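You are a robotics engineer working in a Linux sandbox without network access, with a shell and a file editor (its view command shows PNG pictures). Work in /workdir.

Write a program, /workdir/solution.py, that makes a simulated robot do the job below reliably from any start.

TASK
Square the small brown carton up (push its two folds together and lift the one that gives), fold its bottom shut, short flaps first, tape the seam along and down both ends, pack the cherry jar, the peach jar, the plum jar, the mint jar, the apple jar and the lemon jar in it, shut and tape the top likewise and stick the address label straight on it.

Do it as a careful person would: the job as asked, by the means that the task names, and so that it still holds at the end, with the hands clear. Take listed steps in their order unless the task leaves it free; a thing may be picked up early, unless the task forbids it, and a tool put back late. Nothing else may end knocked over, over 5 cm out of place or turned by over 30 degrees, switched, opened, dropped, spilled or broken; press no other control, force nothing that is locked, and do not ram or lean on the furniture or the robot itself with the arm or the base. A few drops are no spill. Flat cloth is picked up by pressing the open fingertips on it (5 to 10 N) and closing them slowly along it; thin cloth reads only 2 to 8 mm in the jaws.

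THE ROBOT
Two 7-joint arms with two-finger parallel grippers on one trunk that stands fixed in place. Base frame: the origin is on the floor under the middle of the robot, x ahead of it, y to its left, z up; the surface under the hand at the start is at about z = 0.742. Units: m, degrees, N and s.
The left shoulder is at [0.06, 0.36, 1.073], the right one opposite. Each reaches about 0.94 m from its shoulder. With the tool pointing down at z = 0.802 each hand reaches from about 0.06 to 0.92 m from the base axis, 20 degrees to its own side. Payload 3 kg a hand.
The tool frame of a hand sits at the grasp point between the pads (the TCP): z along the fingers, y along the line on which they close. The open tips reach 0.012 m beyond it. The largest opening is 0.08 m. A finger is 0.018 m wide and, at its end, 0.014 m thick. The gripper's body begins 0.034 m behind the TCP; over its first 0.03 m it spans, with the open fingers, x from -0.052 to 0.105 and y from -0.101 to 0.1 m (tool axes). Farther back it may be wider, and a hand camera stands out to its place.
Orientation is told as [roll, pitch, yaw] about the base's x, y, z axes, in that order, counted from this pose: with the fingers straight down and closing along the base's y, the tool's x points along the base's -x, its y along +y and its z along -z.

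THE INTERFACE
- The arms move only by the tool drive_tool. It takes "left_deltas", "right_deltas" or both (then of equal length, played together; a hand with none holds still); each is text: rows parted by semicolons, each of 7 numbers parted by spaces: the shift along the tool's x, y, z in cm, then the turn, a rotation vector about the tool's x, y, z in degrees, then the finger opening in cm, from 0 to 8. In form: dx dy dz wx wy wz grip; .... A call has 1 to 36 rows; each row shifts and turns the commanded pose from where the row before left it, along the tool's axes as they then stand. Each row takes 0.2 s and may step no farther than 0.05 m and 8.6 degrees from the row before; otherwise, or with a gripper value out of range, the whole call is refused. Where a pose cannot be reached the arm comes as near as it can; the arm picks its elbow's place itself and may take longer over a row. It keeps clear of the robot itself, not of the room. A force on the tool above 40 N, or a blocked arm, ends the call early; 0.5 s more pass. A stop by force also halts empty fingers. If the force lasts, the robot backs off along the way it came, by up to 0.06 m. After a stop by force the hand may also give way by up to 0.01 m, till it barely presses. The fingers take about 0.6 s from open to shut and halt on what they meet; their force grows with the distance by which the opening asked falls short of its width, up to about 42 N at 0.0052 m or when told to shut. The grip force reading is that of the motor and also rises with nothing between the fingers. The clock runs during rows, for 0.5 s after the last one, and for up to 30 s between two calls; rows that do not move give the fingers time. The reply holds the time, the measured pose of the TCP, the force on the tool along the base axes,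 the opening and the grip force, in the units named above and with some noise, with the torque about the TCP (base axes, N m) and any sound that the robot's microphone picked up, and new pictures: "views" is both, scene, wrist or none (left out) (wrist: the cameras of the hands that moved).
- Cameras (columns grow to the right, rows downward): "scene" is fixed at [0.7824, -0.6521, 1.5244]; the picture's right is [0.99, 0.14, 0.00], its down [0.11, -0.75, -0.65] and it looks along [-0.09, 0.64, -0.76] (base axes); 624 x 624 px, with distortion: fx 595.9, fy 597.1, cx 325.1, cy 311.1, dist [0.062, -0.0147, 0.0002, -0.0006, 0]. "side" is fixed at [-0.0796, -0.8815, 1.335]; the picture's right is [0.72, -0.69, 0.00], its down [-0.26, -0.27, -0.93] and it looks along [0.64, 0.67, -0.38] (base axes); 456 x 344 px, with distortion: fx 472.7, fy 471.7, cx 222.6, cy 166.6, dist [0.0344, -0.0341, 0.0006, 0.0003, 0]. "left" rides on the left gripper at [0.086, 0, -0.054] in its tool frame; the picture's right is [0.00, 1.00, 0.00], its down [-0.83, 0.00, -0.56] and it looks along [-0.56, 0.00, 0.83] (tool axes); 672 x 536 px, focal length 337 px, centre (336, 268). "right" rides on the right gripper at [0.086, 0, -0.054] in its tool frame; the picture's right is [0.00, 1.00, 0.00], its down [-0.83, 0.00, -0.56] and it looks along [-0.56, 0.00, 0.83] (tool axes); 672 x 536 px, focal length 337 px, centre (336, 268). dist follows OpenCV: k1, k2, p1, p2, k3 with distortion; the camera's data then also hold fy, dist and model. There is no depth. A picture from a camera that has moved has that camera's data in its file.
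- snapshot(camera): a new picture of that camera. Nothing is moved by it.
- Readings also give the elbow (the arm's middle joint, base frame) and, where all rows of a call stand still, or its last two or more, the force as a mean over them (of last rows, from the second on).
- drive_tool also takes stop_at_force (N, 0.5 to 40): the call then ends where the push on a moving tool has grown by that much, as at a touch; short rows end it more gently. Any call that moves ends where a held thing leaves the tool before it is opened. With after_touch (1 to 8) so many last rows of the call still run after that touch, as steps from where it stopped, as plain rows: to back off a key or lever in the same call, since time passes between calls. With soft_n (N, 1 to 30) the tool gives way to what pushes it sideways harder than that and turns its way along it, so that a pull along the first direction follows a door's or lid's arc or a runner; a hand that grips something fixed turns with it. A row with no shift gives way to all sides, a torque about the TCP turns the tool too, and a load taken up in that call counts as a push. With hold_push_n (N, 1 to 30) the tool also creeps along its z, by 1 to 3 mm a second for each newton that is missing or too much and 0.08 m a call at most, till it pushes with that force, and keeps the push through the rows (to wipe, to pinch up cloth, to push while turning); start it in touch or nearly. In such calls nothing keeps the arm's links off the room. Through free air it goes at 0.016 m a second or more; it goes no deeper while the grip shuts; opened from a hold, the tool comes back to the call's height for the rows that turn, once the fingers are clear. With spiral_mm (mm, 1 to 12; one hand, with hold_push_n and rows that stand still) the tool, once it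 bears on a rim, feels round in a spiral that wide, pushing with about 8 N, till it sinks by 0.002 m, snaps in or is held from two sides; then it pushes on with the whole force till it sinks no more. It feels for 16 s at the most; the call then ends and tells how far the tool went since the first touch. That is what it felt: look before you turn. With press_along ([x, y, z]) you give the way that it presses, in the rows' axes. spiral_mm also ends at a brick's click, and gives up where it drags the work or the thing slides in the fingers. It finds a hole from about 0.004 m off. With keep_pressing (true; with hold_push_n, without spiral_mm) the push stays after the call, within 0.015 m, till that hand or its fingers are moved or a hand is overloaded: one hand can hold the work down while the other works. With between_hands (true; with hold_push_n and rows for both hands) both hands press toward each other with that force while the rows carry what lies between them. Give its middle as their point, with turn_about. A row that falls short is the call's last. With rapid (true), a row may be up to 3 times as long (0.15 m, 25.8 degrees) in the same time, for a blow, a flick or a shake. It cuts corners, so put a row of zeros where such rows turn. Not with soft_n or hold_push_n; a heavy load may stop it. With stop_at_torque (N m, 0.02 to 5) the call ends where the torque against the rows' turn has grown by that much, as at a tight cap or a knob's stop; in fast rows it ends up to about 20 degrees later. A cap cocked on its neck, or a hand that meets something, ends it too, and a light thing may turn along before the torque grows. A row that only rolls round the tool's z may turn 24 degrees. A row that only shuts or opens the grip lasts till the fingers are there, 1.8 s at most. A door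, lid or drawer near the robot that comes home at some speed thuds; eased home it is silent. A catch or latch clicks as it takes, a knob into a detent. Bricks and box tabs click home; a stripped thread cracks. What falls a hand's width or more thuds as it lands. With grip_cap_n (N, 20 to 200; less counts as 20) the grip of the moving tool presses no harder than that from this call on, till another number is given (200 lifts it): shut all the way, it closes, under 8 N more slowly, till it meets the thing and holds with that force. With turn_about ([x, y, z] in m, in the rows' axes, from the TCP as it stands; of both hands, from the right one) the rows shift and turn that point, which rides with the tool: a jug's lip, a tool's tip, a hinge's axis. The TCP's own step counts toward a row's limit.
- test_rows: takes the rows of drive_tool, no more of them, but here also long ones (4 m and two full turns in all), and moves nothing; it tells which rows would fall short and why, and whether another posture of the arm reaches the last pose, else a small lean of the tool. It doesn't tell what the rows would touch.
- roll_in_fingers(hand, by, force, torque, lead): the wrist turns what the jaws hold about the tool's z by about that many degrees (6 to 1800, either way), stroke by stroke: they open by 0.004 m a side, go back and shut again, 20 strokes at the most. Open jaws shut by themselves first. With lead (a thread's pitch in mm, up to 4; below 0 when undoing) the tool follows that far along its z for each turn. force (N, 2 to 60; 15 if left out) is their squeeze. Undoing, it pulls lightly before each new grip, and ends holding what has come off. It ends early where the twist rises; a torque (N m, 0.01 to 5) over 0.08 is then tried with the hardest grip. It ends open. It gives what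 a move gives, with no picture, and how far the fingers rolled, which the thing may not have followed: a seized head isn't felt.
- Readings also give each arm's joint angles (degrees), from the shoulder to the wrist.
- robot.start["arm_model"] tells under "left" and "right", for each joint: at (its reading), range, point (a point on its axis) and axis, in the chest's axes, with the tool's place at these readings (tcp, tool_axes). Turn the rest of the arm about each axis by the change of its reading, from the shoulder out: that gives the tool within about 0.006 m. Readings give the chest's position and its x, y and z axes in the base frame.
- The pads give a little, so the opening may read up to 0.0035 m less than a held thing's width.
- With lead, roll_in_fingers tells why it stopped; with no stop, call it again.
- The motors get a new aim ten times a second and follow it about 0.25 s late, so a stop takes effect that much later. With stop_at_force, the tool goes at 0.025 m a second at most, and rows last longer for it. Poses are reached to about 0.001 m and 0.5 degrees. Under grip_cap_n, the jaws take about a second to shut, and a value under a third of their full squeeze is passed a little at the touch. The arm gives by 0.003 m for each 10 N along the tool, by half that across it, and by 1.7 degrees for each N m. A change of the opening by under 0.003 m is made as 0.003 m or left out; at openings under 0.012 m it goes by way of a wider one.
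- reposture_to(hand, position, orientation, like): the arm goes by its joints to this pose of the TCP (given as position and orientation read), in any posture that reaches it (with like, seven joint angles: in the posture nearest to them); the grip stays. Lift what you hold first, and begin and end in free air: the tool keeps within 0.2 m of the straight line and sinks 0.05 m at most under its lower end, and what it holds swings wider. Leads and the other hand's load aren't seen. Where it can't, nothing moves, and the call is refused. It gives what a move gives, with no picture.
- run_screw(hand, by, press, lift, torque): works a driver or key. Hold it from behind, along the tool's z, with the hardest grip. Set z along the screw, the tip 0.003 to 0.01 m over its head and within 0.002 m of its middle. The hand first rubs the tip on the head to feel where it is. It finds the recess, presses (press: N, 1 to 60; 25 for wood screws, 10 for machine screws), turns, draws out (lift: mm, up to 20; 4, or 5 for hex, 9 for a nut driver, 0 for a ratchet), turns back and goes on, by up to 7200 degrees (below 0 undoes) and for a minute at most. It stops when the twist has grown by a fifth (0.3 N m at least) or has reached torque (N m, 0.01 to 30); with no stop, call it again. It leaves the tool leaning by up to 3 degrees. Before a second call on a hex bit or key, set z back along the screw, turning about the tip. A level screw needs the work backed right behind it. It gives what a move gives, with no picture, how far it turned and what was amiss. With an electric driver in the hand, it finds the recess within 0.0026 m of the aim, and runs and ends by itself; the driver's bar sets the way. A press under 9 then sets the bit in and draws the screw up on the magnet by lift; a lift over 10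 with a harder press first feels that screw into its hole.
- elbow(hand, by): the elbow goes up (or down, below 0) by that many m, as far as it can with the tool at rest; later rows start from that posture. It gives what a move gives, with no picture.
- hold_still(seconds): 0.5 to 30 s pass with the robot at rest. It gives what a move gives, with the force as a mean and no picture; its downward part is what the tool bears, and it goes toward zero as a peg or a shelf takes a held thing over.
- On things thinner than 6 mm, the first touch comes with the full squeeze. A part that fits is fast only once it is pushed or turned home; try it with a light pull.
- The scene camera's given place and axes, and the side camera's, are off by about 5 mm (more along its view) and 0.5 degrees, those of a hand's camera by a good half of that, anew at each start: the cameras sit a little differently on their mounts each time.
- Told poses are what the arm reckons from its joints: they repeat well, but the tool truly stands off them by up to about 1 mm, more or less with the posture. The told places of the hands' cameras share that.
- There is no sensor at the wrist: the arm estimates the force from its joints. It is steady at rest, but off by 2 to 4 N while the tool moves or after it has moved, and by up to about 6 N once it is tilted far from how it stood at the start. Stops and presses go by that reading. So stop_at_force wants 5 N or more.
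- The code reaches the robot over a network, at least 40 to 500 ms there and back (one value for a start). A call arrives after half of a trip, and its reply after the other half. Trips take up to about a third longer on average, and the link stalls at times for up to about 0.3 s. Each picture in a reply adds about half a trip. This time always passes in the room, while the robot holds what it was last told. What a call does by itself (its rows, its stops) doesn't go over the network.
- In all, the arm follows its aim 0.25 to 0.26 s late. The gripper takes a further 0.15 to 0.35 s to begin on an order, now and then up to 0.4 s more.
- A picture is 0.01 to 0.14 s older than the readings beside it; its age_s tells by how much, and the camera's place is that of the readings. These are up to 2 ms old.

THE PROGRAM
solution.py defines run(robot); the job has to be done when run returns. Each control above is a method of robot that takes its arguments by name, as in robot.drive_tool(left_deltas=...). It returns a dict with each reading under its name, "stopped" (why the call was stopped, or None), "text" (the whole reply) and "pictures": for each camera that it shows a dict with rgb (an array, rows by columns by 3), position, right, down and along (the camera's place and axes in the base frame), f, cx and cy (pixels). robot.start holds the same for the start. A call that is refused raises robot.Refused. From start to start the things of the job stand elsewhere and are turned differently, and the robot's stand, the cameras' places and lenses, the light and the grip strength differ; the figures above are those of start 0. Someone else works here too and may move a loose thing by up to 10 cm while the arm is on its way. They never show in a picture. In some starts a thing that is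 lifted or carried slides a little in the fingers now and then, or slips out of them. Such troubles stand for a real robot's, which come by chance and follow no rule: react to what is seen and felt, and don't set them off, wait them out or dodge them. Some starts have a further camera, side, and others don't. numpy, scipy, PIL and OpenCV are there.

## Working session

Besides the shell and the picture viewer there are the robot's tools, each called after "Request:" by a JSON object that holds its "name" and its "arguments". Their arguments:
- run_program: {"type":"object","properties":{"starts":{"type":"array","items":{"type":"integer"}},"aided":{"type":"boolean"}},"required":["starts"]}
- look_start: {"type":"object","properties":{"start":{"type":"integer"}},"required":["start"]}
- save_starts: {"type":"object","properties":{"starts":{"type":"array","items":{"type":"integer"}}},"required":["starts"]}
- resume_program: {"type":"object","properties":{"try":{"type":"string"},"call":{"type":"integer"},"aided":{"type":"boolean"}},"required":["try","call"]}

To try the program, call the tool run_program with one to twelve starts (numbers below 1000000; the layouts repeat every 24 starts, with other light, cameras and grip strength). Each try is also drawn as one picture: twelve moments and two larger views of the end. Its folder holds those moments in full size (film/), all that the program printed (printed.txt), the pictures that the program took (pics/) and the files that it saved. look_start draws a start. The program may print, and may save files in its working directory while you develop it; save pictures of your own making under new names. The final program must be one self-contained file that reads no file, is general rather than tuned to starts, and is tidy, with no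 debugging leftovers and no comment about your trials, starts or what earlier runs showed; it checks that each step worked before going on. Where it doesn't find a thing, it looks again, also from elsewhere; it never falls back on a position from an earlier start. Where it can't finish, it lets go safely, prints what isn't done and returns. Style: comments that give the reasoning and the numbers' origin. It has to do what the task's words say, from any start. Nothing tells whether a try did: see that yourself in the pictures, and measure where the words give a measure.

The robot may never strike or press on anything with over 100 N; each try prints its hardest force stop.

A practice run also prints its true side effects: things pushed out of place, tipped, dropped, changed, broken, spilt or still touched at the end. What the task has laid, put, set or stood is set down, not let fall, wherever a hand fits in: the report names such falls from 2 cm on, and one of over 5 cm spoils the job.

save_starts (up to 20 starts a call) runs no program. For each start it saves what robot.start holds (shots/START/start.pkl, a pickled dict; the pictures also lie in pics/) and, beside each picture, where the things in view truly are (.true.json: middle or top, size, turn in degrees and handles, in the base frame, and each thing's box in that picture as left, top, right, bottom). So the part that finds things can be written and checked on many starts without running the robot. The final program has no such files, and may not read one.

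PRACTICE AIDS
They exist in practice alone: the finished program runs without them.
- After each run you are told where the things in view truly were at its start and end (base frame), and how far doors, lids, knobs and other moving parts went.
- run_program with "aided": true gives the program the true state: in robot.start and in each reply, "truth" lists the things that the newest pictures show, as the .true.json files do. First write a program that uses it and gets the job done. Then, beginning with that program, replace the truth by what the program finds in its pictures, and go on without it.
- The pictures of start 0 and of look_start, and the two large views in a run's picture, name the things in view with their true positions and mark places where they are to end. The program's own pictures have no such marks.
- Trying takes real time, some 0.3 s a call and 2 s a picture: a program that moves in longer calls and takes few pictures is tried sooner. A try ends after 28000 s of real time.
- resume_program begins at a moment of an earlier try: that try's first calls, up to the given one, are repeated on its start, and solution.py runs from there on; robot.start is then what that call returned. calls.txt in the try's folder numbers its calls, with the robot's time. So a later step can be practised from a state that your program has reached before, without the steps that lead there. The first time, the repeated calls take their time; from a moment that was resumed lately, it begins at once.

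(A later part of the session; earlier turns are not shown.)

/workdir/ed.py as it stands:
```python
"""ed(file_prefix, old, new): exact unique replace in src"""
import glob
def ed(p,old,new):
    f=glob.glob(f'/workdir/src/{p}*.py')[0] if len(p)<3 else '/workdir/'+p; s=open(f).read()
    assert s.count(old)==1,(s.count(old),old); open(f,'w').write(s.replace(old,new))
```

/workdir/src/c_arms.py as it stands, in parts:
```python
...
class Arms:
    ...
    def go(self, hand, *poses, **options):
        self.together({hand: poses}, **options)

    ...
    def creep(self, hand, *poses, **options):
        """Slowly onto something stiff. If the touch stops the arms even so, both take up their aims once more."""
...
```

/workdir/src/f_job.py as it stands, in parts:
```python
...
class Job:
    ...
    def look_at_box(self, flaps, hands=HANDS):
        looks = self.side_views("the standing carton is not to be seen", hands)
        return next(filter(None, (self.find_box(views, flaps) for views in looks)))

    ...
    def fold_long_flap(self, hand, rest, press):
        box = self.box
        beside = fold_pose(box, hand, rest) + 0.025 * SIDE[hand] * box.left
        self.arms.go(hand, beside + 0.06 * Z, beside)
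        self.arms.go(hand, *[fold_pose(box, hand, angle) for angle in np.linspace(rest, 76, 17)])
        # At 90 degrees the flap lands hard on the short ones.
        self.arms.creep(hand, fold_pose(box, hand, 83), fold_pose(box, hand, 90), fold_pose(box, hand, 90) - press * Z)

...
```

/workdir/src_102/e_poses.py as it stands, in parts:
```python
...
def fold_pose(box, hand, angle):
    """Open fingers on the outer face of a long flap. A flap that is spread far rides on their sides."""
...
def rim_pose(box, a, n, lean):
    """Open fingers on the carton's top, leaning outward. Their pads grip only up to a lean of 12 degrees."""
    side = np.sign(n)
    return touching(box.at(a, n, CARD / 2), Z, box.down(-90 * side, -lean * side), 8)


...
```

Request:
{"name": "resume_program", "arguments": {"try": "107_start195", "call": 174, "aided": true}}

```text
start 195: the program ran to its end; ended at 349 s after 4 calls; force stops 1, the hardest at 40 N; side effects: gift carton back bottom is still touched; picture: runs/108_start195/film.png
truly, at the start (base frame, m): small brown carton middle [0.699, 0.082, 0.744], turned -97.0 degrees; cherry jar middle [0.6, 0.291, 0.77], turned -119.0 degrees; small brown carton inside top [0.659, 0.087, 0.82], turned -97.0 degrees; peach jar middle [0.722, 0.243, 0.77], turned -94.0 degrees; plum jar middle [0.849, 0.288, 0.77], turned -115.0 degrees; mint jar middle [0.641, -0.232, 0.77], turned 66.0 degrees; apple jar middle [0.932, -0.306, 0.77], turned -37.0 degrees; lemon jar middle [0.775, -0.238, 0.77], turned 177.0 degrees; address label middle [0.731, -0.343, 0.817], turned -95.0 degrees; small brown carton left bottom flap middle [0.623, 0.122, 0.75], turned to 0.0 degrees (shut 90.0, open 0.0); small brown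 carton right bottom flap middle [0.596, -0.086, 0.746], turned to -0.0 degrees (shut 90.0, open 0.0); small brown carton front bottom flap middle [0.616, 0.093, 0.744], turned to 0.0 degrees (shut 90.0, open 0.0); small brown carton back bottom flap middle [0.596, -0.056, 0.753], turned to 0.0 degrees (shut 90.0, open 0.0); small brown carton left wall middle [0.703, 0.112, 0.75], turned to 2.0 degrees (shut 90.0, open 0.0); small brown carton right wall middle [0.676, -0.097, 0.746], turned to 2.0 degrees (shut 90.0, open 0.0); small brown carton back wall middle [0.679, -0.067, 0.753], turned to 178.0 degrees (shut 90.0, open 0.0)
truly, at the end (base frame, m): small brown carton middle [0.642, -0.078, 0.863], turned 19.0 degrees; cherry jar middle [0.591, 0.298, 0.77], turned -118.0 degrees; peach jar middle [0.592, 0.367, 0.77], turned -46.0 degrees; plum jar middle [0.849, 0.288, 0.77], turned -115.0 degrees; mint jar middle [0.591, -0.232, 0.77], turned 82.0 degrees; apple jar middle [0.591, -0.301, 0.77], turned 93.0 degrees; lemon jar middle [0.775, -0.238, 0.77], turned 177.0 degrees; address label middle [0.731, -0.343, 0.817], turned -95.0 degrees; small brown carton back bottom flap middle [0.61, 0.033, 0.913], turned to 84.1 degrees (shut 90.0, open 0.0); small brown carton front bottom flap middle [0.654, -0.113, 0.919], turned to -74.6 degrees (shut 90.0, open 0.0); small brown carton left bottom flap middle [0.555, -0.029, 0.906], turned to 89.1 degrees (shut 90.0, open 0.0); small brown carton back wall middle [0.598, 0.069, 0.863], turned to 92.3 degrees (shut 90.0, open 0.0); small brown carton right bottom flap middle [0.684, 0.019, 0.906], turned to 89.5 degrees (shut 90.0, open 0.0); small brown carton left wall middle [0.519, -0.039, 0.863], turned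 to 87.7 degrees (shut 90.0, open 0.0); small brown carton right wall middle [0.721, 0.03, 0.863], turned to 87.7 degrees (shut 90.0, open 0.0); small brown carton back top flap middle [0.597, 0.07, 0.78], turned to -2.5 degrees (shut 90.0, open 0.0)
truly, parts that move: small brown carton left bottom flap turns from 90 (shut) to 0 (open) degrees: 0 at the start, 0 to 109.1 on the way, 89.1 at the end; small brown carton right bottom flap turns from 90 (shut) to 0 (open) degrees: -0 at the start, -0 to 108.8 on the way, 89.5 at the end; small brown carton front bottom flap turns from 90 (shut) to 0 (open) degrees: 0 at the start, -148.9 to 0 on the way, -74.6 at the end; small brown carton back bottom flap turns from 90 (shut) to 0 (open) degrees: 0 at the start, -149.9 to 90.3 on the way, 84.1 at the end; small brown carton left wall turns from 90 (shut) to 0 (open) degrees: 2 at the start, 2 to 135 on the way, 87.7 at the end; small brown carton right wall turns from 90 (shut) to 0 (open) degrees: 2 at the start, 2 to 135 on the way, 87.7 at the end; small brown carton back wall turns from 90 (shut) to 0 (open) degrees: 178 at the start, 45 to 178 on the way, 92.3 at the end; small brown carton left top flap turns from 90 (shut) to 0 (open) degrees: 0 at the start, -1.2 to 0 on the way, -1.2 at the end
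```

```bash
cd /workdir && cat $(ls -d runs/108*)/log.txt | cut -c1-420
```

```text
resumed from 107_start195 4
    start L lag [ 1.  -0.6  6.4] F [-2.1, 2.7, 10.9] [-0.06, 0.03, -0.01] R lag [-0.2 -0.5  0.2] [-0.6, -1.5, 1.9] [28.5, 19.9, 2.8, 117.2, 10.0, 35.6, -49.3] [-9.7, 36.9, 26.1, 95.5, 7.1, 52.8, -99.9] TRUTH box 0.6215 -0.0070 0.8630 psi 18.0 age 0 ctn [0.645, -0.08, 0.863] y18.0 t90 lebo 90 ribo 90 frbo -83 babo 90 lewa 89 riwa 89 bawa 91
152   |r 0.703,-0.147,0.909 lag 12.2,-37.2,-54.7 F -0,-1,-0 g80.1/0 q-8,37,26,96,7,52,-98 STOP stopped in row 3 (left hand): the force on the tool passed its limit at 40 N (the readings are from after the stop); the commanded pose is now the measured one
stopped in row 3 (left hand): the force on the tool passed its limit at 40 N (the readings are from after the stop); the commanded pose is now the measured one
clock: 347.5
left_position: [0.5859, 0.0287, 0.9269]
left_orientation: [0.1, -10.2, -72.6]
left_wrist_force: [0.1, 1.8, 3.8]
left_torque: [0.13, -0.14, 0.01]
left_opening: 0.0796
left_grip_force: 0.1
left_joint angles: [28.6, 19.6, 2.7, 117.1, 9.8, 36.0, -49.0]
left_elbow: [0.2191, 0.2689, 1.3431]
right_position: [0.7032, -0.1467, 0.9088]
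right_orientation: [-0.1, -21.0, 107.7]
right_wrist_force: [-0.3, -1.0, -0.1]
right_torque: [0.16, 0.0, 0.05]
right_opening: 0.0801
right_grip_force: 0.0
right_joint angles: [-8.3, 36.9, 26.5, 95.7, 6.8, 52.1, -98.4]
right_elbow: [0.312, -0.3601, 1.2811]
right joints allow a turn about the tool's z of: [230.0, -140.0]
chest position: [-0.0002, -0.0005, 1.0731]
chest axes: [[1.0, -0.0001, 0.0002], [0.0001, 1.0, 0.0003], [-0.0002, -0.0003, 1.0]]
stops so far: 1, the hardest at 40 N
stopped in row 3 (left hand): the force on the tool passed its limit at 40 N (the readings are from after the stop); the commanded pose is now the measured one
    end L lag [0. 0. 0.] F [0.1, 1.8, 3.8] [0.13, -0.14, 0.01] R lag [0. 0. 0.] [-0.3, -1.0, -0.1] [28.6, 19.6, 2.7, 117.1, 9.8, 36.0, -49.0] [-8.3, 36.9, 26.5, 95.7, 6.8, 52.1, -98.4] TRUTH box 0.6200 -0.0045 0.8630 psi 18.9 age 0 ctn [0.642, -0.078, 0.863] y19.0 t90 lebo 89 ribo 90 frbo -75 babo 84 lewa 88 riwa 88 bawa 92
== TROUBLE exp done ['<module>:12']
    TRUTH box 0.6200 -0.0045 0.8630 psi 18.9 age 0 ctn [0.642, -0.078, 0.863] y19.0 t90 lebo 89 ribo 90 frbo -75 babo 84 lewa 88 riwa 88 bawa 92
    cherr 0.591,0.298,0.770 peach 0.592,0.367,0.770 plum  0.849,0.288,0.770 mint  0.591,-0.232,0.770 apple 0.591,-0.301,0.770 lemon 0.775,-0.238,0.770 addre 0.731,-0.343,0.817 y-95.0 t0 red t 0.744,0.419,0.771 y-4.0 t0
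```

```bash
cd /workdir && python3 - <<'E'
from ed import ed
ed('f','''        _, rest = self.look_at_box((90, self.spread[1]), ["right"])

        # Now the left hand is the anchor. It stands up on its pads meanwhile, or the carton would tip.
        box = self.box
        anchor = [rim_pose(box, -0.025, 0.04, lean) - 0.006 * Z for lean in (40, 30, 20, 10)]
        arms.go("left", *anchor, swing=5)
        self.fold_long_flap("right", rest, 0.003)
''','''        _, rest = self.look_at_box((90, self.spread[1]), ["right"])

        # Now the left hand is the anchor. It stands up on its pads meanwhile, or the carton would tip.
        anchor = [rim_pose(self.box, -0.025, 0.04, lean) - 0.006 * Z for lean in (40, 30, 20, 10)]
        arms.go("left", *anchor, swing=5)
        _, rest = self.look_at_box((90, rest), ["right"])  # the pads may have drawn it along
        box = self.box
        self.fold_long_flap("right", rest, 0.003)
''')
ed('f','''        self.arms.go(hand, beside + 0.06 * Z, beside)
        self.arms.go(hand, *[fold_pose(box, hand, angle) for angle in np.linspace(rest, 76, 17)])
''','''        way = [fold_pose(box, hand, angle) for angle in np.linspace(rest, 76, 17)]
        self.arms.go(hand, beside + 0.06 * Z, beside)
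        self.arms.creep(hand, *way[:3])  # at first it is pushed nearly edge on
        self.arms.go(hand, *way[3:])
''')
E
./mk 5 107_start195:4 107_start190:4
```

```text
('107_start195', 4) resume call 150
('107_start190', 4) resume call 148
```

Request:
{"name": "resume_program", "arguments": {"try": "107_start195", "call": 150, "aided": true}}

```text
start 195: the program ran to its end; ended at 537 s after 117 calls; force stops 0; side effects: none; picture: runs/109_start195/film.png
truly, at the start (base frame, m): small brown carton middle [0.699, 0.082, 0.744], turned -97.0 degrees; cherry jar middle [0.6, 0.291, 0.77], turned -119.0 degrees; small brown carton inside top [0.659, 0.087, 0.82], turned -97.0 degrees; peach jar middle [0.722, 0.243, 0.77], turned -94.0 degrees; plum jar middle [0.849, 0.288, 0.77], turned -115.0 degrees; mint jar middle [0.641, -0.232, 0.77], turned 66.0 degrees; apple jar middle [0.932, -0.306, 0.77], turned -37.0 degrees; lemon jar middle [0.775, -0.238, 0.77], turned 177.0 degrees; address label middle [0.731, -0.343, 0.817], turned -95.0 degrees; small brown carton left bottom flap middle [0.623, 0.122, 0.75], turned to 0.0 degrees (shut 90.0, open 0.0); small brown carton right bottom flap middle [0.596, -0.086, 0.746], turned to -0.0 degrees (shut 90.0, open 0.0); small brown carton front bottom flap middle [0.616, 0.093, 0.744], turned to 0.0 degrees (shut 90.0, open 0.0); small brown carton back bottom flap middle [0.596, -0.056, 0.753], turned to 0.0 degrees (shut 90.0, open 0.0); small brown carton left wall middle [0.703, 0.112, 0.75], turned to 2.0 degrees (shut 90.0, open 0.0); small brown carton right wall middle [0.676, -0.097, 0.746], turned to 2.0 degrees (shut 90.0, open 0.0); small brown carton back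 wall middle [0.679, -0.067, 0.753], turned to 178.0 degrees (shut 90.0, open 0.0)
truly, at the end (base frame, m): small brown carton middle [0.64, -0.056, 0.863], turned 18.0 degrees; cherry jar middle [0.591, 0.298, 0.77], turned -118.0 degrees; small brown carton inside top [0.617, 0.017, 0.903], turned 18.0 degrees; peach jar middle [0.592, 0.367, 0.77], turned -46.0 degrees; plum jar middle [0.849, 0.288, 0.77], turned -115.0 degrees; mint jar middle [0.591, -0.232, 0.77], turned 82.0 degrees; apple jar middle [0.591, -0.301, 0.77], turned 93.0 degrees; lemon jar middle [0.775, -0.238, 0.77], turned 177.0 degrees; address label middle [0.731, -0.343, 0.817], turned -95.0 degrees; small brown carton front bottom flap middle [0.629, -0.02, 0.909], turned to 90.2 degrees (shut 90.0, open 0.0); small brown carton back bottom flap middle [0.605, 0.054, 0.909], turned to 90.2 degrees (shut 90.0, open 0.0); small brown carton back wall middle [0.593, 0.09, 0.863], turned to 90.2 degrees (shut 90.0, open 0.0); small brown carton right bottom flap middle [0.682, 0.038, 0.905], turned to 89.9 degrees (shut 90.0, open 0.0); small brown carton left bottom flap middle [0.552, -0.004, 0.905], turned to 89.9 degrees (shut 90.0, open 0.0); small brown carton right wall middle [0.718, 0.05, 0.863], turned to 89.8 degrees (shut 90.0, open 0.0); small brown carton left wall middle [0.515, -0.016, 0.863], turned to 89.8 degrees (shut 90.0, open 0.0)
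truly, parts that move: small brown carton left bottom flap turns from 90 (shut) to 0 (open) degrees: 0 at the start, 0 to 109.5 on the way, 89.9 at the end; small brown carton right bottom flap turns from 90 (shut) to 0 (open) degrees: -0 at the start, -0 to 108.9 on the way, 89.9 at the end; small brown carton front bottom flap turns from 90 (shut) to 0 (open) degrees: 0 at the start, -148.9 to 90.3 on the way, 90.2 at the end; small brown carton back bottom flap turns from 90 (shut) to 0 (open) degrees: 0 at the start, -149.9 to 90.3 on the way, 90.2 at the end; small brown carton left wall turns from 90 (shut) to 0 (open) degrees: 2 at the start, 2 to 135 on the way, 89.8 at the end; small brown carton right wall turns from 90 (shut) to 0 (open) degrees: 2 at the start, 2 to 135 on the way, 89.8 at the end; small brown carton back wall turns from 90 (shut) to 0 (open) degrees: 178 at the start, 45 to 178 on the way, 90.2 at the end; small brown carton left top flap turns from 90 (shut) to 0 (open) degrees: 0 at the start, -1.2 to 0 on the way, -1.1 at the end
```

```bash
cd /workdir && awk '/fold_shut:148/,/== STEP 5/' $(ls -d runs/109*)/log.txt | cut -c1-200; tail -3 $(ls -d runs/109*)/log.txt | cut -c1-200
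```

```text
162 fold_shut:1480  |l 0.536,0.203,1.059 lag 0.6,-0.3,0.3 F -1,1,-2 g79.6/0 q-2,-13,14,139,42,46,-89 |r 0.636,-0.055,1.024 lag 0.2,-1.4,0.1 F -1,-1,-0 g80.1/0 q2,21,26,100,1,59,-81 
163 fold_shut:1481  |r 0.636,-0.056,0.928 lag 0.7,-1.8,1.1 F 1,-1,2 g80.1/0 q4,28,25,105,-2,48,-80 
164 fold_shut:1482  |r 0.636,-0.055,0.925 lag 0.8,-1.1,3.8 F -2,-1,8 g79.9/0 q4,29,25,105,-2,47,-80 
165 fold_shut:1482  |r 0.636,-0.055,0.925 lag 0.8,-1.1,6.6 F -0,-1,13 g79.9/0 q4,29,25,105,-2,47,-80 
166 fold_shut:1482  |r 0.636,-0.055,0.925 lag 0.8,-1.1,7.1 F -0,-1,13 g79.9/0 q4,29,25,105,-2,47,-80 
167 fold_long_flap:1508  |l 0.535,0.189,0.915 lag 0.1,0.7,0.4 F -1,0,-0 g79.6/0 q0,5,18,142,42,26,-92 
168 fold_long_flap:1509  |l 0.545,0.155,0.938 lag 0.3,0.0,0.1 F -1,1,-2 g79.6/0 q0,4,21,139,53,27,-98 
169 fold_long_flap:1510  |l 0.579,0.046,0.936 lag 0.2,-0.1,1.5 F -3,4,2 g79.6/0 q2,16,29,127,66,21,-104 
170 fold_long_flap:1512  |l 0.580,0.044,0.925 lag 0.2,-0.3,6.0 F -5,4,12 g79.6/0 q2,18,30,126,68,20,-107 
171 fold_shut:1484  |r 0.641,-0.073,0.973 lag -0.1,-0.3,-0.2 F -1,-1,1 g80.1/0 q1,24,26,104,-0,53,-82 
172 side_views:1106  |r 0.652,-0.106,1.060 lag 0.1,0.2,1.0 F 0,-0,-0 g80.1/0 q3,19,23,97,-8,66,-79 
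  LOC find_box:1095 top_outline 0.6161 0.0150 17.4 [ 90.8 -86.    0. ] share 0.99
      TRUTH box 0.6150 0.0145 0.8630 psi 17.7 age 0 ctn [0.639, -0.059, 0.863] y17.0 t90 lebo 90 ribo 90 frbo -83 babo 90 lewa 90 riwa 90 bawa 90
175 fold_shut:1489  |l 0.582,0.040,0.924 lag 0.3,-2.7,6.3 F -3,1,10 g79.6/0 q27,19,4,119,10,35,-50 
176 side_views:1106  |r 0.655,-0.109,1.058 lag -0.2,0.1,-0.1 F -0,-0,-1 g80.1/0 q3,19,23,97,-8,66,-80 
  LOC find_box:1095 top_outline 0.6154 0.0172 17.6 [ 90.  -85.2   0. ] share 1.00
      TRUTH box 0.6150 0.0175 0.8630 psi 17.7 age 0 ctn [0.638, -0.056, 0.863] y18.0 t90 lebo 90 ribo 90 frbo -83 babo 90 lewa 90 riwa 90 bawa 90
179 fold_long_flap:1508  |r 0.705,-0.150,0.909 lag -0.0,0.1,0.2 F -2,-1,-0 g80.1/0 q-7,37,25,95,8,53,-99 
180 fold_long_flap:1509  |r 0.695,-0.118,0.934 lag -0.0,0.1,0.2 F -0,-2,-1 g80.1/0 q-11,37,30,95,16,55,-102 
181 fold_long_flap:1510  |r 0.659,-0.001,0.939 lag 0.9,-0.2,2.3 F -0,-5,2 g79.9/0 q-8,40,37,95,24,50,-101 
182 fold_long_flap:1512  |r 0.658,0.002,0.925 lag 0.8,0.3,3.6 F -1,-4,6 g80.1/0 q-8,42,37,95,24,49,-102 
183 fold_shut:1493  |l 0.581,0.045,0.925 lag 0.6,-1.2,6.2 F -1,2,9 g79.6/0 q0,19,31,126,67,19,-107 
184 fold_shut:1497  |r 0.641,0.025,0.927 lag -0.9,1.6,3.0 F -4,-2,7 g80.1/0 q-1,53,38,74,10,76,-117 
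185 fold_shut:1498  |r 0.642,0.025,0.925 lag -0.9,1.5,9.6 F -8,-4,19 g80.1/0 q0,55,37,70,9,79,-115 
186 fold_shut:1500  |l 0.544,0.157,1.005 lag -0.3,-0.7,-0.3 F -1,1,-2 g79.6/0 q-8,-5,26,140,65,38,-106 
187 side_views:1106  |l 0.577,0.141,1.058 lag 0.3,-0.4,0.0 F -1,1,-1 g79.6/0 q-8,4,32,117,-2,60,-48 
  LOC find_box:1095 top_outline 0.6173 0.0178 18.0 [92.4 90.  -0. ] share 0.96
      TRUTH box 0.6155 0.0175 0.8630 psi 17.8 age 0 ctn [0.639, -0.056, 0.863] y18.0 t90 lebo 90 ribo 90 frbo 90 babo 90 lewa 90 riwa 90 bawa 90
    TRUTH box 0.6155 0.0175 0.8630 psi 17.8 age 0 ctn [0.639, -0.056, 0.863] y18.0 t90 lebo 90 ribo 90 frbo 90 babo 90 lewa 90 riwa 90 bawa 90
    cherr 0.591,0.298,0.770 peach 0.592,0.367,0.770 plum  0.849,0.288,0.770 mint  0.591,-0.232,0.770 apple 0.591,-0.301,0.770 lemon 0.775,-0.238,0.770 addre 0.731,-0.343,0.817 y-95.0 t0 red t 0.744,0.
== STEP 5 tape the bottom (call 190, t 382)
    TRUTH box 0.6165 0.0170 0.8630 psi 18.0 age 0 ctn [0.64, -0.056, 0.863] y18.0 t90 lebo 90 ribo 90 frbo 90 babo 90 lewa 90 riwa 90 bawa 90 leto -1
    cherr 0.591,0.298,0.770 peach 0.592,0.367,0.770 plum  0.849,0.288,0.770 mint  0.591,-0.232,0.770 apple 0.591,-0.301,0.770 lemon 0.775,-0.238,0.770 addre 0.731,-0.343,0.817 y-95.0 t0 red t 0.743,0.
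== END OK t 537
```

```bash
cd /workdir && ./mk final && cp solution.py final_110.py && rm -f final_107.py && ./mk 11
```

```text
(no output)
```

Request:
{"name": "run_program", "arguments": {"starts": [199,200,201,202,203,204,205,206,207,208,209,210], "aided": true}}

```text
start 199: the program ran to its end; ended at 1274 s after 585 calls; force stops 0; side effects: none; picture: runs/110_start199/film.png
truly, at the start (base frame, m): small brown carton middle [0.744, 0.189, 0.744], turned -99.0 degrees; cherry jar middle [0.65, 0.376, 0.77], turned -99.0 degrees; small brown carton inside top [0.705, 0.195, 0.82], turned -99.0 degrees; peach jar middle [0.729, 0.355, 0.77], turned -123.0 degrees; plum jar middle [0.819, 0.377, 0.77], turned 93.0 degrees; mint jar middle [0.9, -0.191, 0.77], turned 174.0 degrees; apple jar middle [0.666, -0.093, 0.77], turned -64.0 degrees; lemon jar middle [0.687, -0.248, 0.77], turned 103.0 degrees; address label middle [0.767, -0.25, 0.817], turned -87.0 degrees; small brown carton left bottom flap middle [0.67, 0.231, 0.75], turned to 0.0 degrees (shut 90.0, open 0.0); small brown carton front bottom flap middle [0.661, 0.202, 0.744], turned to 0.0 degrees (shut 90.0, open 0.0); small brown carton left wall middle [0.749, 0.218, 0.75], turned to 2.0 degrees (shut 90.0, open 0.0); small brown carton back bottom flap middle [0.637, 0.054, 0.753], turned to 0.0 degrees (shut 90.0, open 0.0); label feeder middle [0.793, -0.249, 0.779], turned -87.0 degrees; small brown carton right bottom flap middle [0.636, 0.024, 0.746], turned to -0.0 degrees (shut 90.0, open 0.0); small brown carton left top flap middle [0.828, 0.205, 0.75], turned to 0.0 degrees (shut 90.0, open 0.0)
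truly, at the end (base frame, m): small brown carton middle [0.647, -0.045, 0.789], turned -157.0 degrees; small brown carton inside top [0.617, 0.026, 0.75], turned -157.0 degrees; peach jar middle [0.605, 0.052, 0.773], turned -151.0 degrees; plum jar middle [0.644, 0.091, 0.777], turned 102.0 degrees; mint jar middle [0.669, 0.031, 0.777], turned 155.0 degrees; apple jar middle [0.589, -0.038, 0.777], turned 81.0 degrees; lemon jar middle [0.566, 0.022, 0.777], turned 168.0 degrees; address label middle [0.632, -0.006, 0.837], turned -67.0 degrees; label feeder middle [0.793, -0.249, 0.779], turned -87.0 degrees; small brown carton back wall middle [0.587, 0.097, 0.789], turned to 90.0 degrees (shut 90.0, open 0.0); small brown carton back top flap middle [0.602, 0.062, 0.835], turned to 90.1 degrees (shut 90.0, open 0.0); small brown carton right top flap middle [0.554, -0.001, 0.831], turned to 89.8 degrees (shut 90.0, open 0.0); small brown carton front top flap middle [0.632, -0.009, 0.835], turned to 90.1 degrees (shut 90.0, open 0.0); small brown carton right wall middle [0.519, -0.016, 0.789], turned to 90.0 degrees (shut 90.0, open 0.0); small brown carton left top flap middle [0.68, 0.053, 0.831], turned to 89.8 degrees (shut 90.0, open 0.0)
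truly, parts that move: small brown carton left bottom flap turns from 90 (shut) to 0 (open) degrees: 0 at the start, 0 to 108.8 on the way, 89.7 at the end; small brown carton front bottom flap turns from 90 (shut) to 0 (open) degrees: 0 at the start, -148.6 to 90.3 on the way, 90 at the end; small brown carton left wall turns from 90 (shut) to 0 (open) degrees: 2 at the start, 2 to 135 on the way, 90 at the end; small brown carton back bottom flap turns from 90 (shut) to 0 (open) degrees: 0 at the start, -148.8 to 90.3 on the way, 90 at the end; small brown carton right bottom flap turns from 90 (shut) to 0 (open) degrees: -0 at the start, -0 to 108.7 on the way, 89.7 at the end; small brown carton left top flap turns from 90 (shut) to 0 (open) degrees: 0 at the start, -1.3 to 103.4 on the way, 89.8 at the end; small brown carton right wall turns from 90 (shut) to 0 (open) degrees: 2 at the start, 2 to 135 on the way, 90 at the end; small brown carton back wall turns from 90 (shut) to 0 (open) degrees: 178 at the start, 45 to 178 on the way, 90 at the end

start 200: the program ran to its end; ended at 1120 s after 553 calls; force stops 0; side effects: none; picture: runs/110_start200/film.png
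truly, at the start (base frame, m): small brown carton middle [0.67, 0.1, 0.744], turned -91.0 degrees; cherry jar middle [0.638, 0.264, 0.77], turned -98.0 degrees; small brown carton inside top [0.63, 0.101, 0.82], turned -91.0 degrees; peach jar middle [0.716, 0.28, 0.77], turned -7.0 degrees; plum jar middle [0.801, 0.249, 0.77], turned -87.0 degrees; mint jar middle [0.634, -0.266, 0.77], turned -154.0 degrees; apple jar middle [0.747, -0.244, 0.77], turned -178.0 degrees; lemon jar middle [0.819, -0.215, 0.77], turned 10.0 degrees; address label middle [0.76, -0.345, 0.817], turned -90.0 degrees; small brown carton left bottom flap middle [0.59, 0.131, 0.75], turned to 0.0 degrees (shut 90.0, open 0.0); small brown carton left wall middle [0.67, 0.13, 0.75], turned to 2.0 degrees (shut 90.0, open 0.0); small brown carton front bottom flap middle [0.586, 0.101, 0.744], turned to 0.0 degrees (shut 90.0, open 0.0); small brown carton left top flap middle [0.75, 0.129, 0.75], turned to 0.0 degrees (shut 90.0, open 0.0); small brown carton front top flap middle [0.754, 0.099, 0.744], turned to 0.0 degrees (shut 90.0, open 0.0); small brown carton right bottom flap middle [0.588, -0.079, 0.746], turned to -0.0 degrees (shut 90.0, open 0.0); small brown carton back bottom flap middle [0.584, -0.049, 0.753], turned to 0.0 degrees (shut 90.0, open 0.0)
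truly, at the end (base frame, m): small brown carton middle [0.639, -0.046, 0.789], turned -160.0 degrees; cherry jar middle [0.62, 0.003, 0.773], turned -81.0 degrees; small brown carton inside top [0.613, 0.027, 0.75], turned -160.0 degrees; peach jar middle [0.602, 0.053, 0.773], turned -31.0 degrees; mint jar middle [0.662, 0.03, 0.777], turned -173.0 degrees; apple jar middle [0.579, -0.035, 0.777], turned -52.0 degrees; lemon jar middle [0.557, 0.025, 0.777], turned -161.0 degrees; address label middle [0.626, -0.005, 0.837], turned -70.0 degrees; small brown carton back top flap middle [0.598, 0.063, 0.835], turned to 90.1 degrees (shut 90.0, open 0.0); small brown carton back wall middle [0.586, 0.099, 0.789], turned to 90.5 degrees (shut 90.0, open 0.0); label feeder middle [0.786, -0.345, 0.779], turned -90.0 degrees; red tape gun middle [0.789, 0.427, 0.771], turned 17.0 degrees; small brown carton left top flap middle [0.677, 0.05, 0.831], turned to 89.8 degrees (shut 90.0, open 0.0); small brown carton right top flap middle [0.547, 0.003, 0.831], turned to 89.8 degrees (shut 90.0, open 0.0); small brown carton front top flap middle [0.626, -0.01, 0.835], turned to 90.1 degrees (shut 90.0, open 0.0); small brown carton right wall middle [0.512, -0.01, 0.789], turned to 89.5 degrees (shut 90.0, open 0.0)
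truly, parts that move: small brown carton left bottom flap turns from 90 (shut) to 0 (open) degrees: 0 at the start, 0 to 109.9 on the way, 89.7 at the end; small brown carton left wall turns from 90 (shut) to 0 (open) degrees: 2 at the start, 2 to 135 on the way, 89.5 at the end; small brown carton front bottom flap turns from 90 (shut) to 0 (open) degrees: 0 at the start, -148.4 to 90.3 on the way, 90 at the end; small brown carton left top flap turns from 90 (shut) to 0 (open) degrees: 0 at the start, -1 to 102.4 on the way, 89.8 at the end; small brown carton front top flap turns from 90 (shut) to 0 (open) degrees: 0 at the start, -147.2 to 90.3 on the way, 90.1 at the end; small brown carton right bottom flap turns from 90 (shut) to 0 (open) degrees: -0 at the start, -0 to 109.1 on the way, 89.7 at the end; small brown carton back bottom flap turns from 90 (shut) to 0 (open) degrees: 0 at the start, -149.5 to 90.3 on the way, 90 at the end; small brown carton back wall turns from 90 (shut) to 0 (open) degrees: 178 at the start, 45 to 178 on the way, 90.5 at the end

start 201: the program ran to its end; ended at 14 s after 14 calls; force stops 0; side effects: none; picture: runs/110_start201/film.png
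truly, at the start (base frame, m): small brown carton middle [0.648, 0.1, 0.744], turned -93.0 degrees; cherry jar middle [0.59, 0.269, 0.77], turned -58.0 degrees; small brown carton inside top [0.608, 0.102, 0.82], turned -93.0 degrees; peach jar middle [0.663, 0.275, 0.77], turned -178.0 degrees; plum jar middle [0.792, 0.258, 0.77], turned -112.0 degrees; mint jar middle [0.653, -0.221, 0.77], turned 56.0 degrees; apple jar middle [0.621, -0.304, 0.77], turned -119.0 degrees; lemon jar middle [0.728, -0.206, 0.77], turned 11.0 degrees; address label middle [0.754, -0.35, 0.817], turned -89.0 degrees; small brown carton right bottom flap middle [0.56, -0.076, 0.746], turned to -0.0 degrees (shut 90.0, open 0.0); small brown carton right wall middle [0.639, -0.08, 0.746], turned to 2.0 degrees (shut 90.0, open 0.0); small brown carton back wall middle [0.641, -0.05, 0.753], turned to 178.0 degrees (shut 90.0, open 0.0); small brown carton back bottom flap middle [0.557, -0.046, 0.753], turned to 0.0 degrees (shut 90.0, open 0.0); small brown carton right top flap middle [0.719, -0.084, 0.746], turned to -0.0 degrees (shut 90.0, open 0.0); small brown carton back top flap middle [0.725, -0.054, 0.753], turned to 0.0 degrees (shut 90.0, open 0.0); label feeder middle [0.78, -0.349, 0.779], turned -89.0 degrees
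truly, at the end (base frame, m): small brown carton middle [0.648, 0.1, 0.744], turned -93.0 degrees; cherry jar middle [0.59, 0.269, 0.77], turned -58.0 degrees; small brown carton inside top [0.608, 0.102, 0.82], turned -93.0 degrees; peach jar middle [0.663, 0.275, 0.77], turned -178.0 degrees; plum jar middle [0.792, 0.258, 0.77], turned -112.0 degrees; mint jar middle [0.653, -0.221, 0.77], turned 56.0 degrees; apple jar middle [0.621, -0.304, 0.77], turned -119.0 degrees; lemon jar middle [0.728, -0.206, 0.77], turned 11.0 degrees; address label middle [0.754, -0.35, 0.817], turned -89.0 degrees; label feeder middle [0.78, -0.349, 0.779], turned -89.0 degrees; small brown carton left top flap middle [0.729, 0.126, 0.75], turned to 0.0 degrees (shut 90.0, open 0.0); red tape gun middle [0.761, 0.434, 0.771], turned 2.0 degrees; small brown carton left wall middle [0.649, 0.13, 0.75], turned to 2.0 degrees (shut 90.0, open 0.0); small brown carton right top flap middle [0.719, -0.084, 0.746], turned to -0.0 degrees (shut 90.0, open 0.0); small brown carton front top flap middle [0.732, 0.096, 0.744], turned to 0.0 degrees (shut 90.0, open 0.0); small brown carton left bottom flap middle [0.569, 0.134, 0.75], turned to 0.0 degrees (shut 90.0, open 0.0)
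truly, parts that move: small brown carton right bottom flap turns from 90 (shut) to 0 (open) degrees: -0 at the start, -0 to -0 on the way, -0 at the end; small brown carton right wall turns from 90 (shut) to 0 (open) degrees: 2 at the start, 2 to 2 on the way, 2 at the end; small brown carton back wall turns from 90 (shut) to 0 (open) degrees: 178 at the start, 178 to 178 on the way, 178 at the end; small brown carton back bottom flap turns from 90 (shut) to 0 (open) degrees: 0 at the start, 0 to 0 on the way, 0 at the end; small brown carton right top flap turns from 90 (shut) to 0 (open) degrees: -0 at the start, -0 to -0 on the way, -0 at the end; small brown carton back top flap turns from 90 (shut) to 0 (open) degrees: 0 at the start, 0 to 0 on the way, 0 at the end; small brown carton left top flap turns from 90 (shut) to 0 (open) degrees: 0 at the start, 0 to 0 on the way, 0 at the end; small brown carton left wall turns from 90 (shut) to 0 (open) degrees: 2 at the start, 2 to 2 on the way, 2 at the end

start 202: the program ran to its end; ended at 722 s after 373 calls; force stops 0; side effects: none; picture: runs/110_start202/film.png
truly, at the start (base frame, m): small brown carton middle [0.66, 0.186, 0.744], turned -74.0 degrees; cherry jar middle [0.614, 0.363, 0.77], turned -24.0 degrees; small brown carton inside top [0.622, 0.175, 0.82], turned -74.0 degrees; peach jar middle [0.691, 0.346, 0.77], turned -88.0 degrees; plum jar middle [0.783, 0.356, 0.77], turned 14.0 degrees; mint jar middle [0.609, -0.121, 0.77], turned -52.0 degrees; apple jar middle [0.671, -0.212, 0.77], turned 102.0 degrees; lemon jar middle [0.767, -0.12, 0.77], turned 71.0 degrees; address label middle [0.871, -0.216, 0.817], turned -63.0 degrees; small brown carton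 right bottom flap middle [0.632, -0.009, 0.746], turned to -0.0 degrees (shut 90.0, open 0.0); small brown carton back bottom flap middle [0.62, 0.018, 0.753], turned to 0.0 degrees (shut 90.0, open 0.0); small brown carton left bottom flap middle [0.574, 0.193, 0.75], turned to 0.0 degrees (shut 90.0, open 0.0); small brown carton front bottom flap middle [0.579, 0.163, 0.744], turned to 0.0 degrees (shut 90.0, open 0.0); small brown carton left wall middle [0.651, 0.215, 0.75], turned to 2.0 degrees (shut 90.0, open 0.0); small brown carton back wall middle [0.701, 0.041, 0.753], turned to 178.0 degrees (shut 90.0, open 0.0); small brown carton left top flap middle [0.728, 0.237, 0.75], turned to 0.0 degrees (shut 90.0, open 0.0)
truly, at the end (base frame, m): small brown carton middle [0.641, -0.048, 0.789], turned -160.0 degrees; cherry jar middle [0.621, -0.002, 0.774], turned -54.0 degrees; small brown carton inside top [0.614, 0.025, 0.75], turned -160.0 degrees; peach jar middle [0.603, 0.049, 0.774], turned -117.0 degrees; plum jar middle [0.644, 0.088, 0.777], turned 31.0 degrees; mint jar middle [0.66, 0.025, 0.777], turned -11.0 degrees; apple jar middle [0.641, -0.161, 0.765], turned 28.0 degrees; lemon jar middle [0.639, -0.287, 0.77], turned 74.0 degrees; address label middle [0.871, -0.216, 0.817], turned -63.0 degrees; small brown carton front top flap middle [0.654, -0.083, 0.84], turned to -82.3 degrees (shut 90.0, open 0.0); small brown carton right top flap middle [0.513, -0.013, 0.869], turned to 1.0 degrees (shut 90.0, open 0.0); small brown carton left top flap middle [0.714, 0.061, 0.869], turned to -0.9 degrees (shut 90.0, open 0.0); label feeder middle [0.895, -0.204, 0.779], turned -63.0 degrees; small brown carton front bottom flap middle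 [0.628, -0.012, 0.744], turned to 90.1 degrees (shut 90.0, open 0.0); small brown carton right wall middle [0.512, -0.013, 0.789], turned to 88.8 degrees (shut 90.0, open 0.0); small brown carton left wall middle [0.713, 0.061, 0.789], turned to 88.8 degrees (shut 90.0, open 0.0)
truly, parts that move: small brown carton right bottom flap turns from 90 (shut) to 0 (open) degrees: -0 at the start, -0 to 109.1 on the way, 89.8 at the end; small brown carton back bottom flap turns from 90 (shut) to 0 (open) degrees: 0 at the start, -148.1 to 90.3 on the way, 90.1 at the end; small brown carton left bottom flap turns from 90 (shut) to 0 (open) degrees: 0 at the start, 0 to 110.3 on the way, 89.8 at the end; small brown carton front bottom flap turns from 90 (shut) to 0 (open) degrees: 0 at the start, -149.5 to 90.3 on the way, 90.1 at the end; small brown carton left wall turns from 90 (shut) to 0 (open) degrees: 2 at the start, 2 to 135 on the way, 88.8 at the end; small brown carton back wall turns from 90 (shut) to 0 (open) degrees: 178 at the start, 45 to 178 on the way, 91.2 at the end; small brown carton left top flap turns from 90 (shut) to 0 (open) degrees: 0 at the start, -0.9 to 0 on the way, -0.9 at the end; small brown carton front top flap turns from 90 (shut) to 0 (open) degrees: 0 at the start, -148.5 to 1.8 on the way, -82.3 at the end

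start 203: the program ran to its end; ended at 1215 s after 578 calls; force stops 0; side effects: none; picture: runs/110_start203/film.png
truly, at the start (base frame, m): small brown carton middle [0.71, 0.195, 0.744], turned -90.0 degrees; cherry jar middle [0.626, 0.359, 0.77], turned -3.0 degrees; small brown carton inside top [0.67, 0.195, 0.82], turned -90.0 degrees; peach jar middle [0.705, 0.349, 0.77], turned -135.0 degrees; plum jar middle [0.828, 0.361, 0.77], turned 126.0 degrees; mint jar middle [0.587, -0.128, 0.77], turned -178.0 degrees; apple jar middle [0.792, -0.093, 0.77], turned -66.0 degrees; lemon jar middle [0.622, -0.194, 0.77], turned -3.0 degrees; address label middle [0.76, -0.245, 0.817], turned -90.0 degrees; label feeder middle [0.786, -0.245, 0.779], turned -90.0 degrees; small brown carton left bottom flap middle [0.63, 0.225, 0.75], turned to 0.0 degrees (shut 90.0, open 0.0); small brown carton front bottom flap middle [0.626, 0.195, 0.744], turned to 0.0 degrees (shut 90.0, open 0.0); small brown carton left wall middle [0.71, 0.225, 0.75], turned to 2.0 degrees (shut 90.0, open 0.0); small brown carton right bottom flap middle [0.63, 0.015, 0.746], turned to -0.0 degrees (shut 90.0, open 0.0); small brown carton right wall middle [0.71, 0.014, 0.746], turned to 2.0 degrees (shut 90.0, open 0.0); red tape gun middle [0.759, 0.499, 0.771], turned 10.0 degrees
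truly, at the end (base frame, m): small brown carton middle [0.629, -0.043, 0.789], turned -165.0 degrees; cherry jar middle [0.617, 0.005, 0.773], turned -105.0 degrees; small brown carton inside top [0.61, 0.031, 0.75], turned -165.0 degrees; peach jar middle [0.602, 0.057, 0.773], turned -169.0 degrees; plum jar middle [0.644, 0.092, 0.777], turned 140.0 degrees; mint jar middle [0.659, 0.029, 0.777], turned -154.0 degrees; apple jar middle [0.573, -0.03, 0.777], turned 49.0 degrees; lemon jar middle [0.556, 0.033, 0.777], turned 79.0 degrees; address label middle [0.618, -0.002, 0.837], turned -75.0 degrees; label feeder middle [0.786, -0.245, 0.779], turned -90.0 degrees; small brown carton back wall middle [0.59, 0.106, 0.789], turned to 90.2 degrees (shut 90.0, open 0.0); red tape gun middle [0.779, 0.496, 0.771], turned 7.0 degrees; small brown carton back top flap middle [0.599, 0.069, 0.835], turned to 90.1 degrees (shut 90.0, open 0.0); small brown carton front top flap middle [0.619, -0.006, 0.835], turned to 90.1 degrees (shut 90.0, open 0.0); small brown carton right top flap middle [0.543, 0.014, 0.831], turned to 89.8 degrees (shut 90.0, open 0.0)
truly, parts that move: small brown carton left bottom flap turns from 90 (shut) to 0 (open) degrees: 0 at the start, 0 to 108.9 on the way, 89.7 at the end; small brown carton front bottom flap turns from 90 (shut) to 0 (open) degrees: 0 at the start, -149 to 90.3 on the way, 90 at the end; small brown carton left wall turns from 90 (shut) to 0 (open) degrees: 2 at the start, 2 to 135 on the way, 89.8 at the end; small brown carton right bottom flap turns from 90 (shut) to 0 (open) degrees: -0 at the start, -0 to 110.3 on the way, 89.7 at the end; small brown carton right wall turns from 90 (shut) to 0 (open)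 degrees: 2 at the start, 2 to 135 on the way, 89.8 at the end; small brown carton left top flap turns from 90 (shut) to 0 (open) degrees: 0 at the start, -1.2 to 104 on the way, 89.8 at the end; small brown carton right top flap turns from 90 (shut) to 0 (open) degrees: -0 at the start, -0 to 102.3 on the way, 89.8 at the end; small brown carton back wall turns from 90 (shut) to 0 (open) degrees: 178 at the start, 45 to 178 on the way, 90.2 at the end

start 204: the program ran to its end; ended at 988 s after 561 calls; force stops 0; side effects: none; picture: runs/110_start204/film.png
truly, at the start (base frame, m): small brown carton middle [0.716, 0.153, 0.744], turned -108.0 degrees; cherry jar middle [0.606, 0.359, 0.77], turned 115.0 degrees; small brown carton inside top [0.678, 0.165, 0.82], turned -108.0 degrees; peach jar middle [0.714, 0.365, 0.77], turned -82.0 degrees; plum jar middle [0.813, 0.378, 0.77], turned 78.0 degrees; mint jar middle [0.613, -0.116, 0.77], turned 126.0 degrees; apple jar middle [0.906, -0.151, 0.77], turned 88.0 degrees; lemon jar middle [0.654, -0.233, 0.77], turned -142.0 degrees; address label middle [0.741, -0.209, 0.817], turned -93.0 degrees; small brown carton right bottom flap middle [0.584, 0.006, 0.746], turned to -0.0 degrees (shut 90.0, open 0.0); small brown carton back bottom flap middle [0.59, 0.036, 0.753], turned to 0.0 degrees (shut 90.0, open 0.0); small brown carton right wall middle [0.66, -0.019, 0.746], turned to 2.0 degrees (shut 90.0, open 0.0); small brown carton left bottom flap middle [0.649, 0.206, 0.75], turned to 0.0 degrees (shut 90.0, open 0.0); small brown carton back wall middle [0.67, 0.01, 0.753], turned to 178.0 degrees (shut 90.0, open 0.0); small brown carton front bottom flap middle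 [0.636, 0.178, 0.744], turned to 0.0 degrees (shut 90.0, open 0.0); label feeder middle [0.767, -0.211, 0.779], turned -93.0 degrees
truly, at the end (base frame, m): small brown carton middle [0.639, 0.006, 0.789], turned -159.0 degrees; cherry jar middle [0.619, 0.049, 0.773], turned 123.0 degrees; small brown carton inside top [0.612, 0.078, 0.75], turned -159.0 degrees; peach jar middle [0.6, 0.101, 0.773], turned -44.0 degrees; plum jar middle [0.636, 0.14, 0.777], turned 72.0 degrees; mint jar middle [0.664, 0.079, 0.777], turned 174.0 degrees; apple jar middle [0.579, 0.01, 0.777], turned 167.0 degrees; lemon jar middle [0.556, 0.07, 0.777], turned 47.0 degrees; address label middle [0.626, 0.048, 0.837], turned -69.0 degrees; label feeder middle [0.767, -0.211, 0.779], turned -93.0 degrees; small brown carton back wall middle [0.584, 0.15, 0.789], turned to 90.2 degrees (shut 90.0, open 0.0); small brown carton back top flap middle [0.598, 0.114, 0.835], turned to 90.2 degrees (shut 90.0, open 0.0); red tape gun middle [0.798, 0.526, 0.771], turned 15.0 degrees; small brown carton right top flap middle [0.547, 0.054, 0.831], turned to 89.8 degrees (shut 90.0, open 0.0); small brown carton front top flap middle [0.626, 0.042, 0.835], turned to 90.2 degrees (shut 90.0, open 0.0); small brown carton right wall middle [0.512, 0.04, 0.789], turned to 89.8 degrees (shut 90.0, open 0.0)
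truly, parts that move: small brown carton right bottom flap turns from 90 (shut) to 0 (open) degrees: -0 at the start, -0 to 109.3 on the way, 89.7 at the end; small brown carton back bottom flap turns from 90 (shut) to 0 (open) degrees: 0 at the start, -150.3 to 90.3 on the way, 90 at the end; small brown carton right wall turns from 90 (shut) to 0 (open) degrees: 2 at the start, 2 to 135 on the way, 89.8 at the end; small brown carton left bottom flap turns from 90 (shut) to 0 (open) degrees: 0 at the start, 0 to 110 on the way, 89.7 at the end; small brown carton back wall turns from 90 (shut) to 0 (open) degrees: 178 at the start, 45 to 178 on the way, 90.2 at the end; small brown carton front bottom flap turns from 90 (shut) to 0 (open) degrees: 0 at the start, -148.1 to 90.3 on the way, 90 at the end; small brown carton left wall turns from 90 (shut) to 0 (open) degrees: 2 at the start, 2 to 135 on the way, 89.8 at the end; small brown carton right top flap turns from 90 (shut) to 0 (open) degrees: -0 at the start, -0 to 103.2 on the way, 89.8 at the end

start 205: the program ran to its end; ended at 946 s after 536 calls; force stops 0; side effects: none; picture: runs/110_start205/film.png
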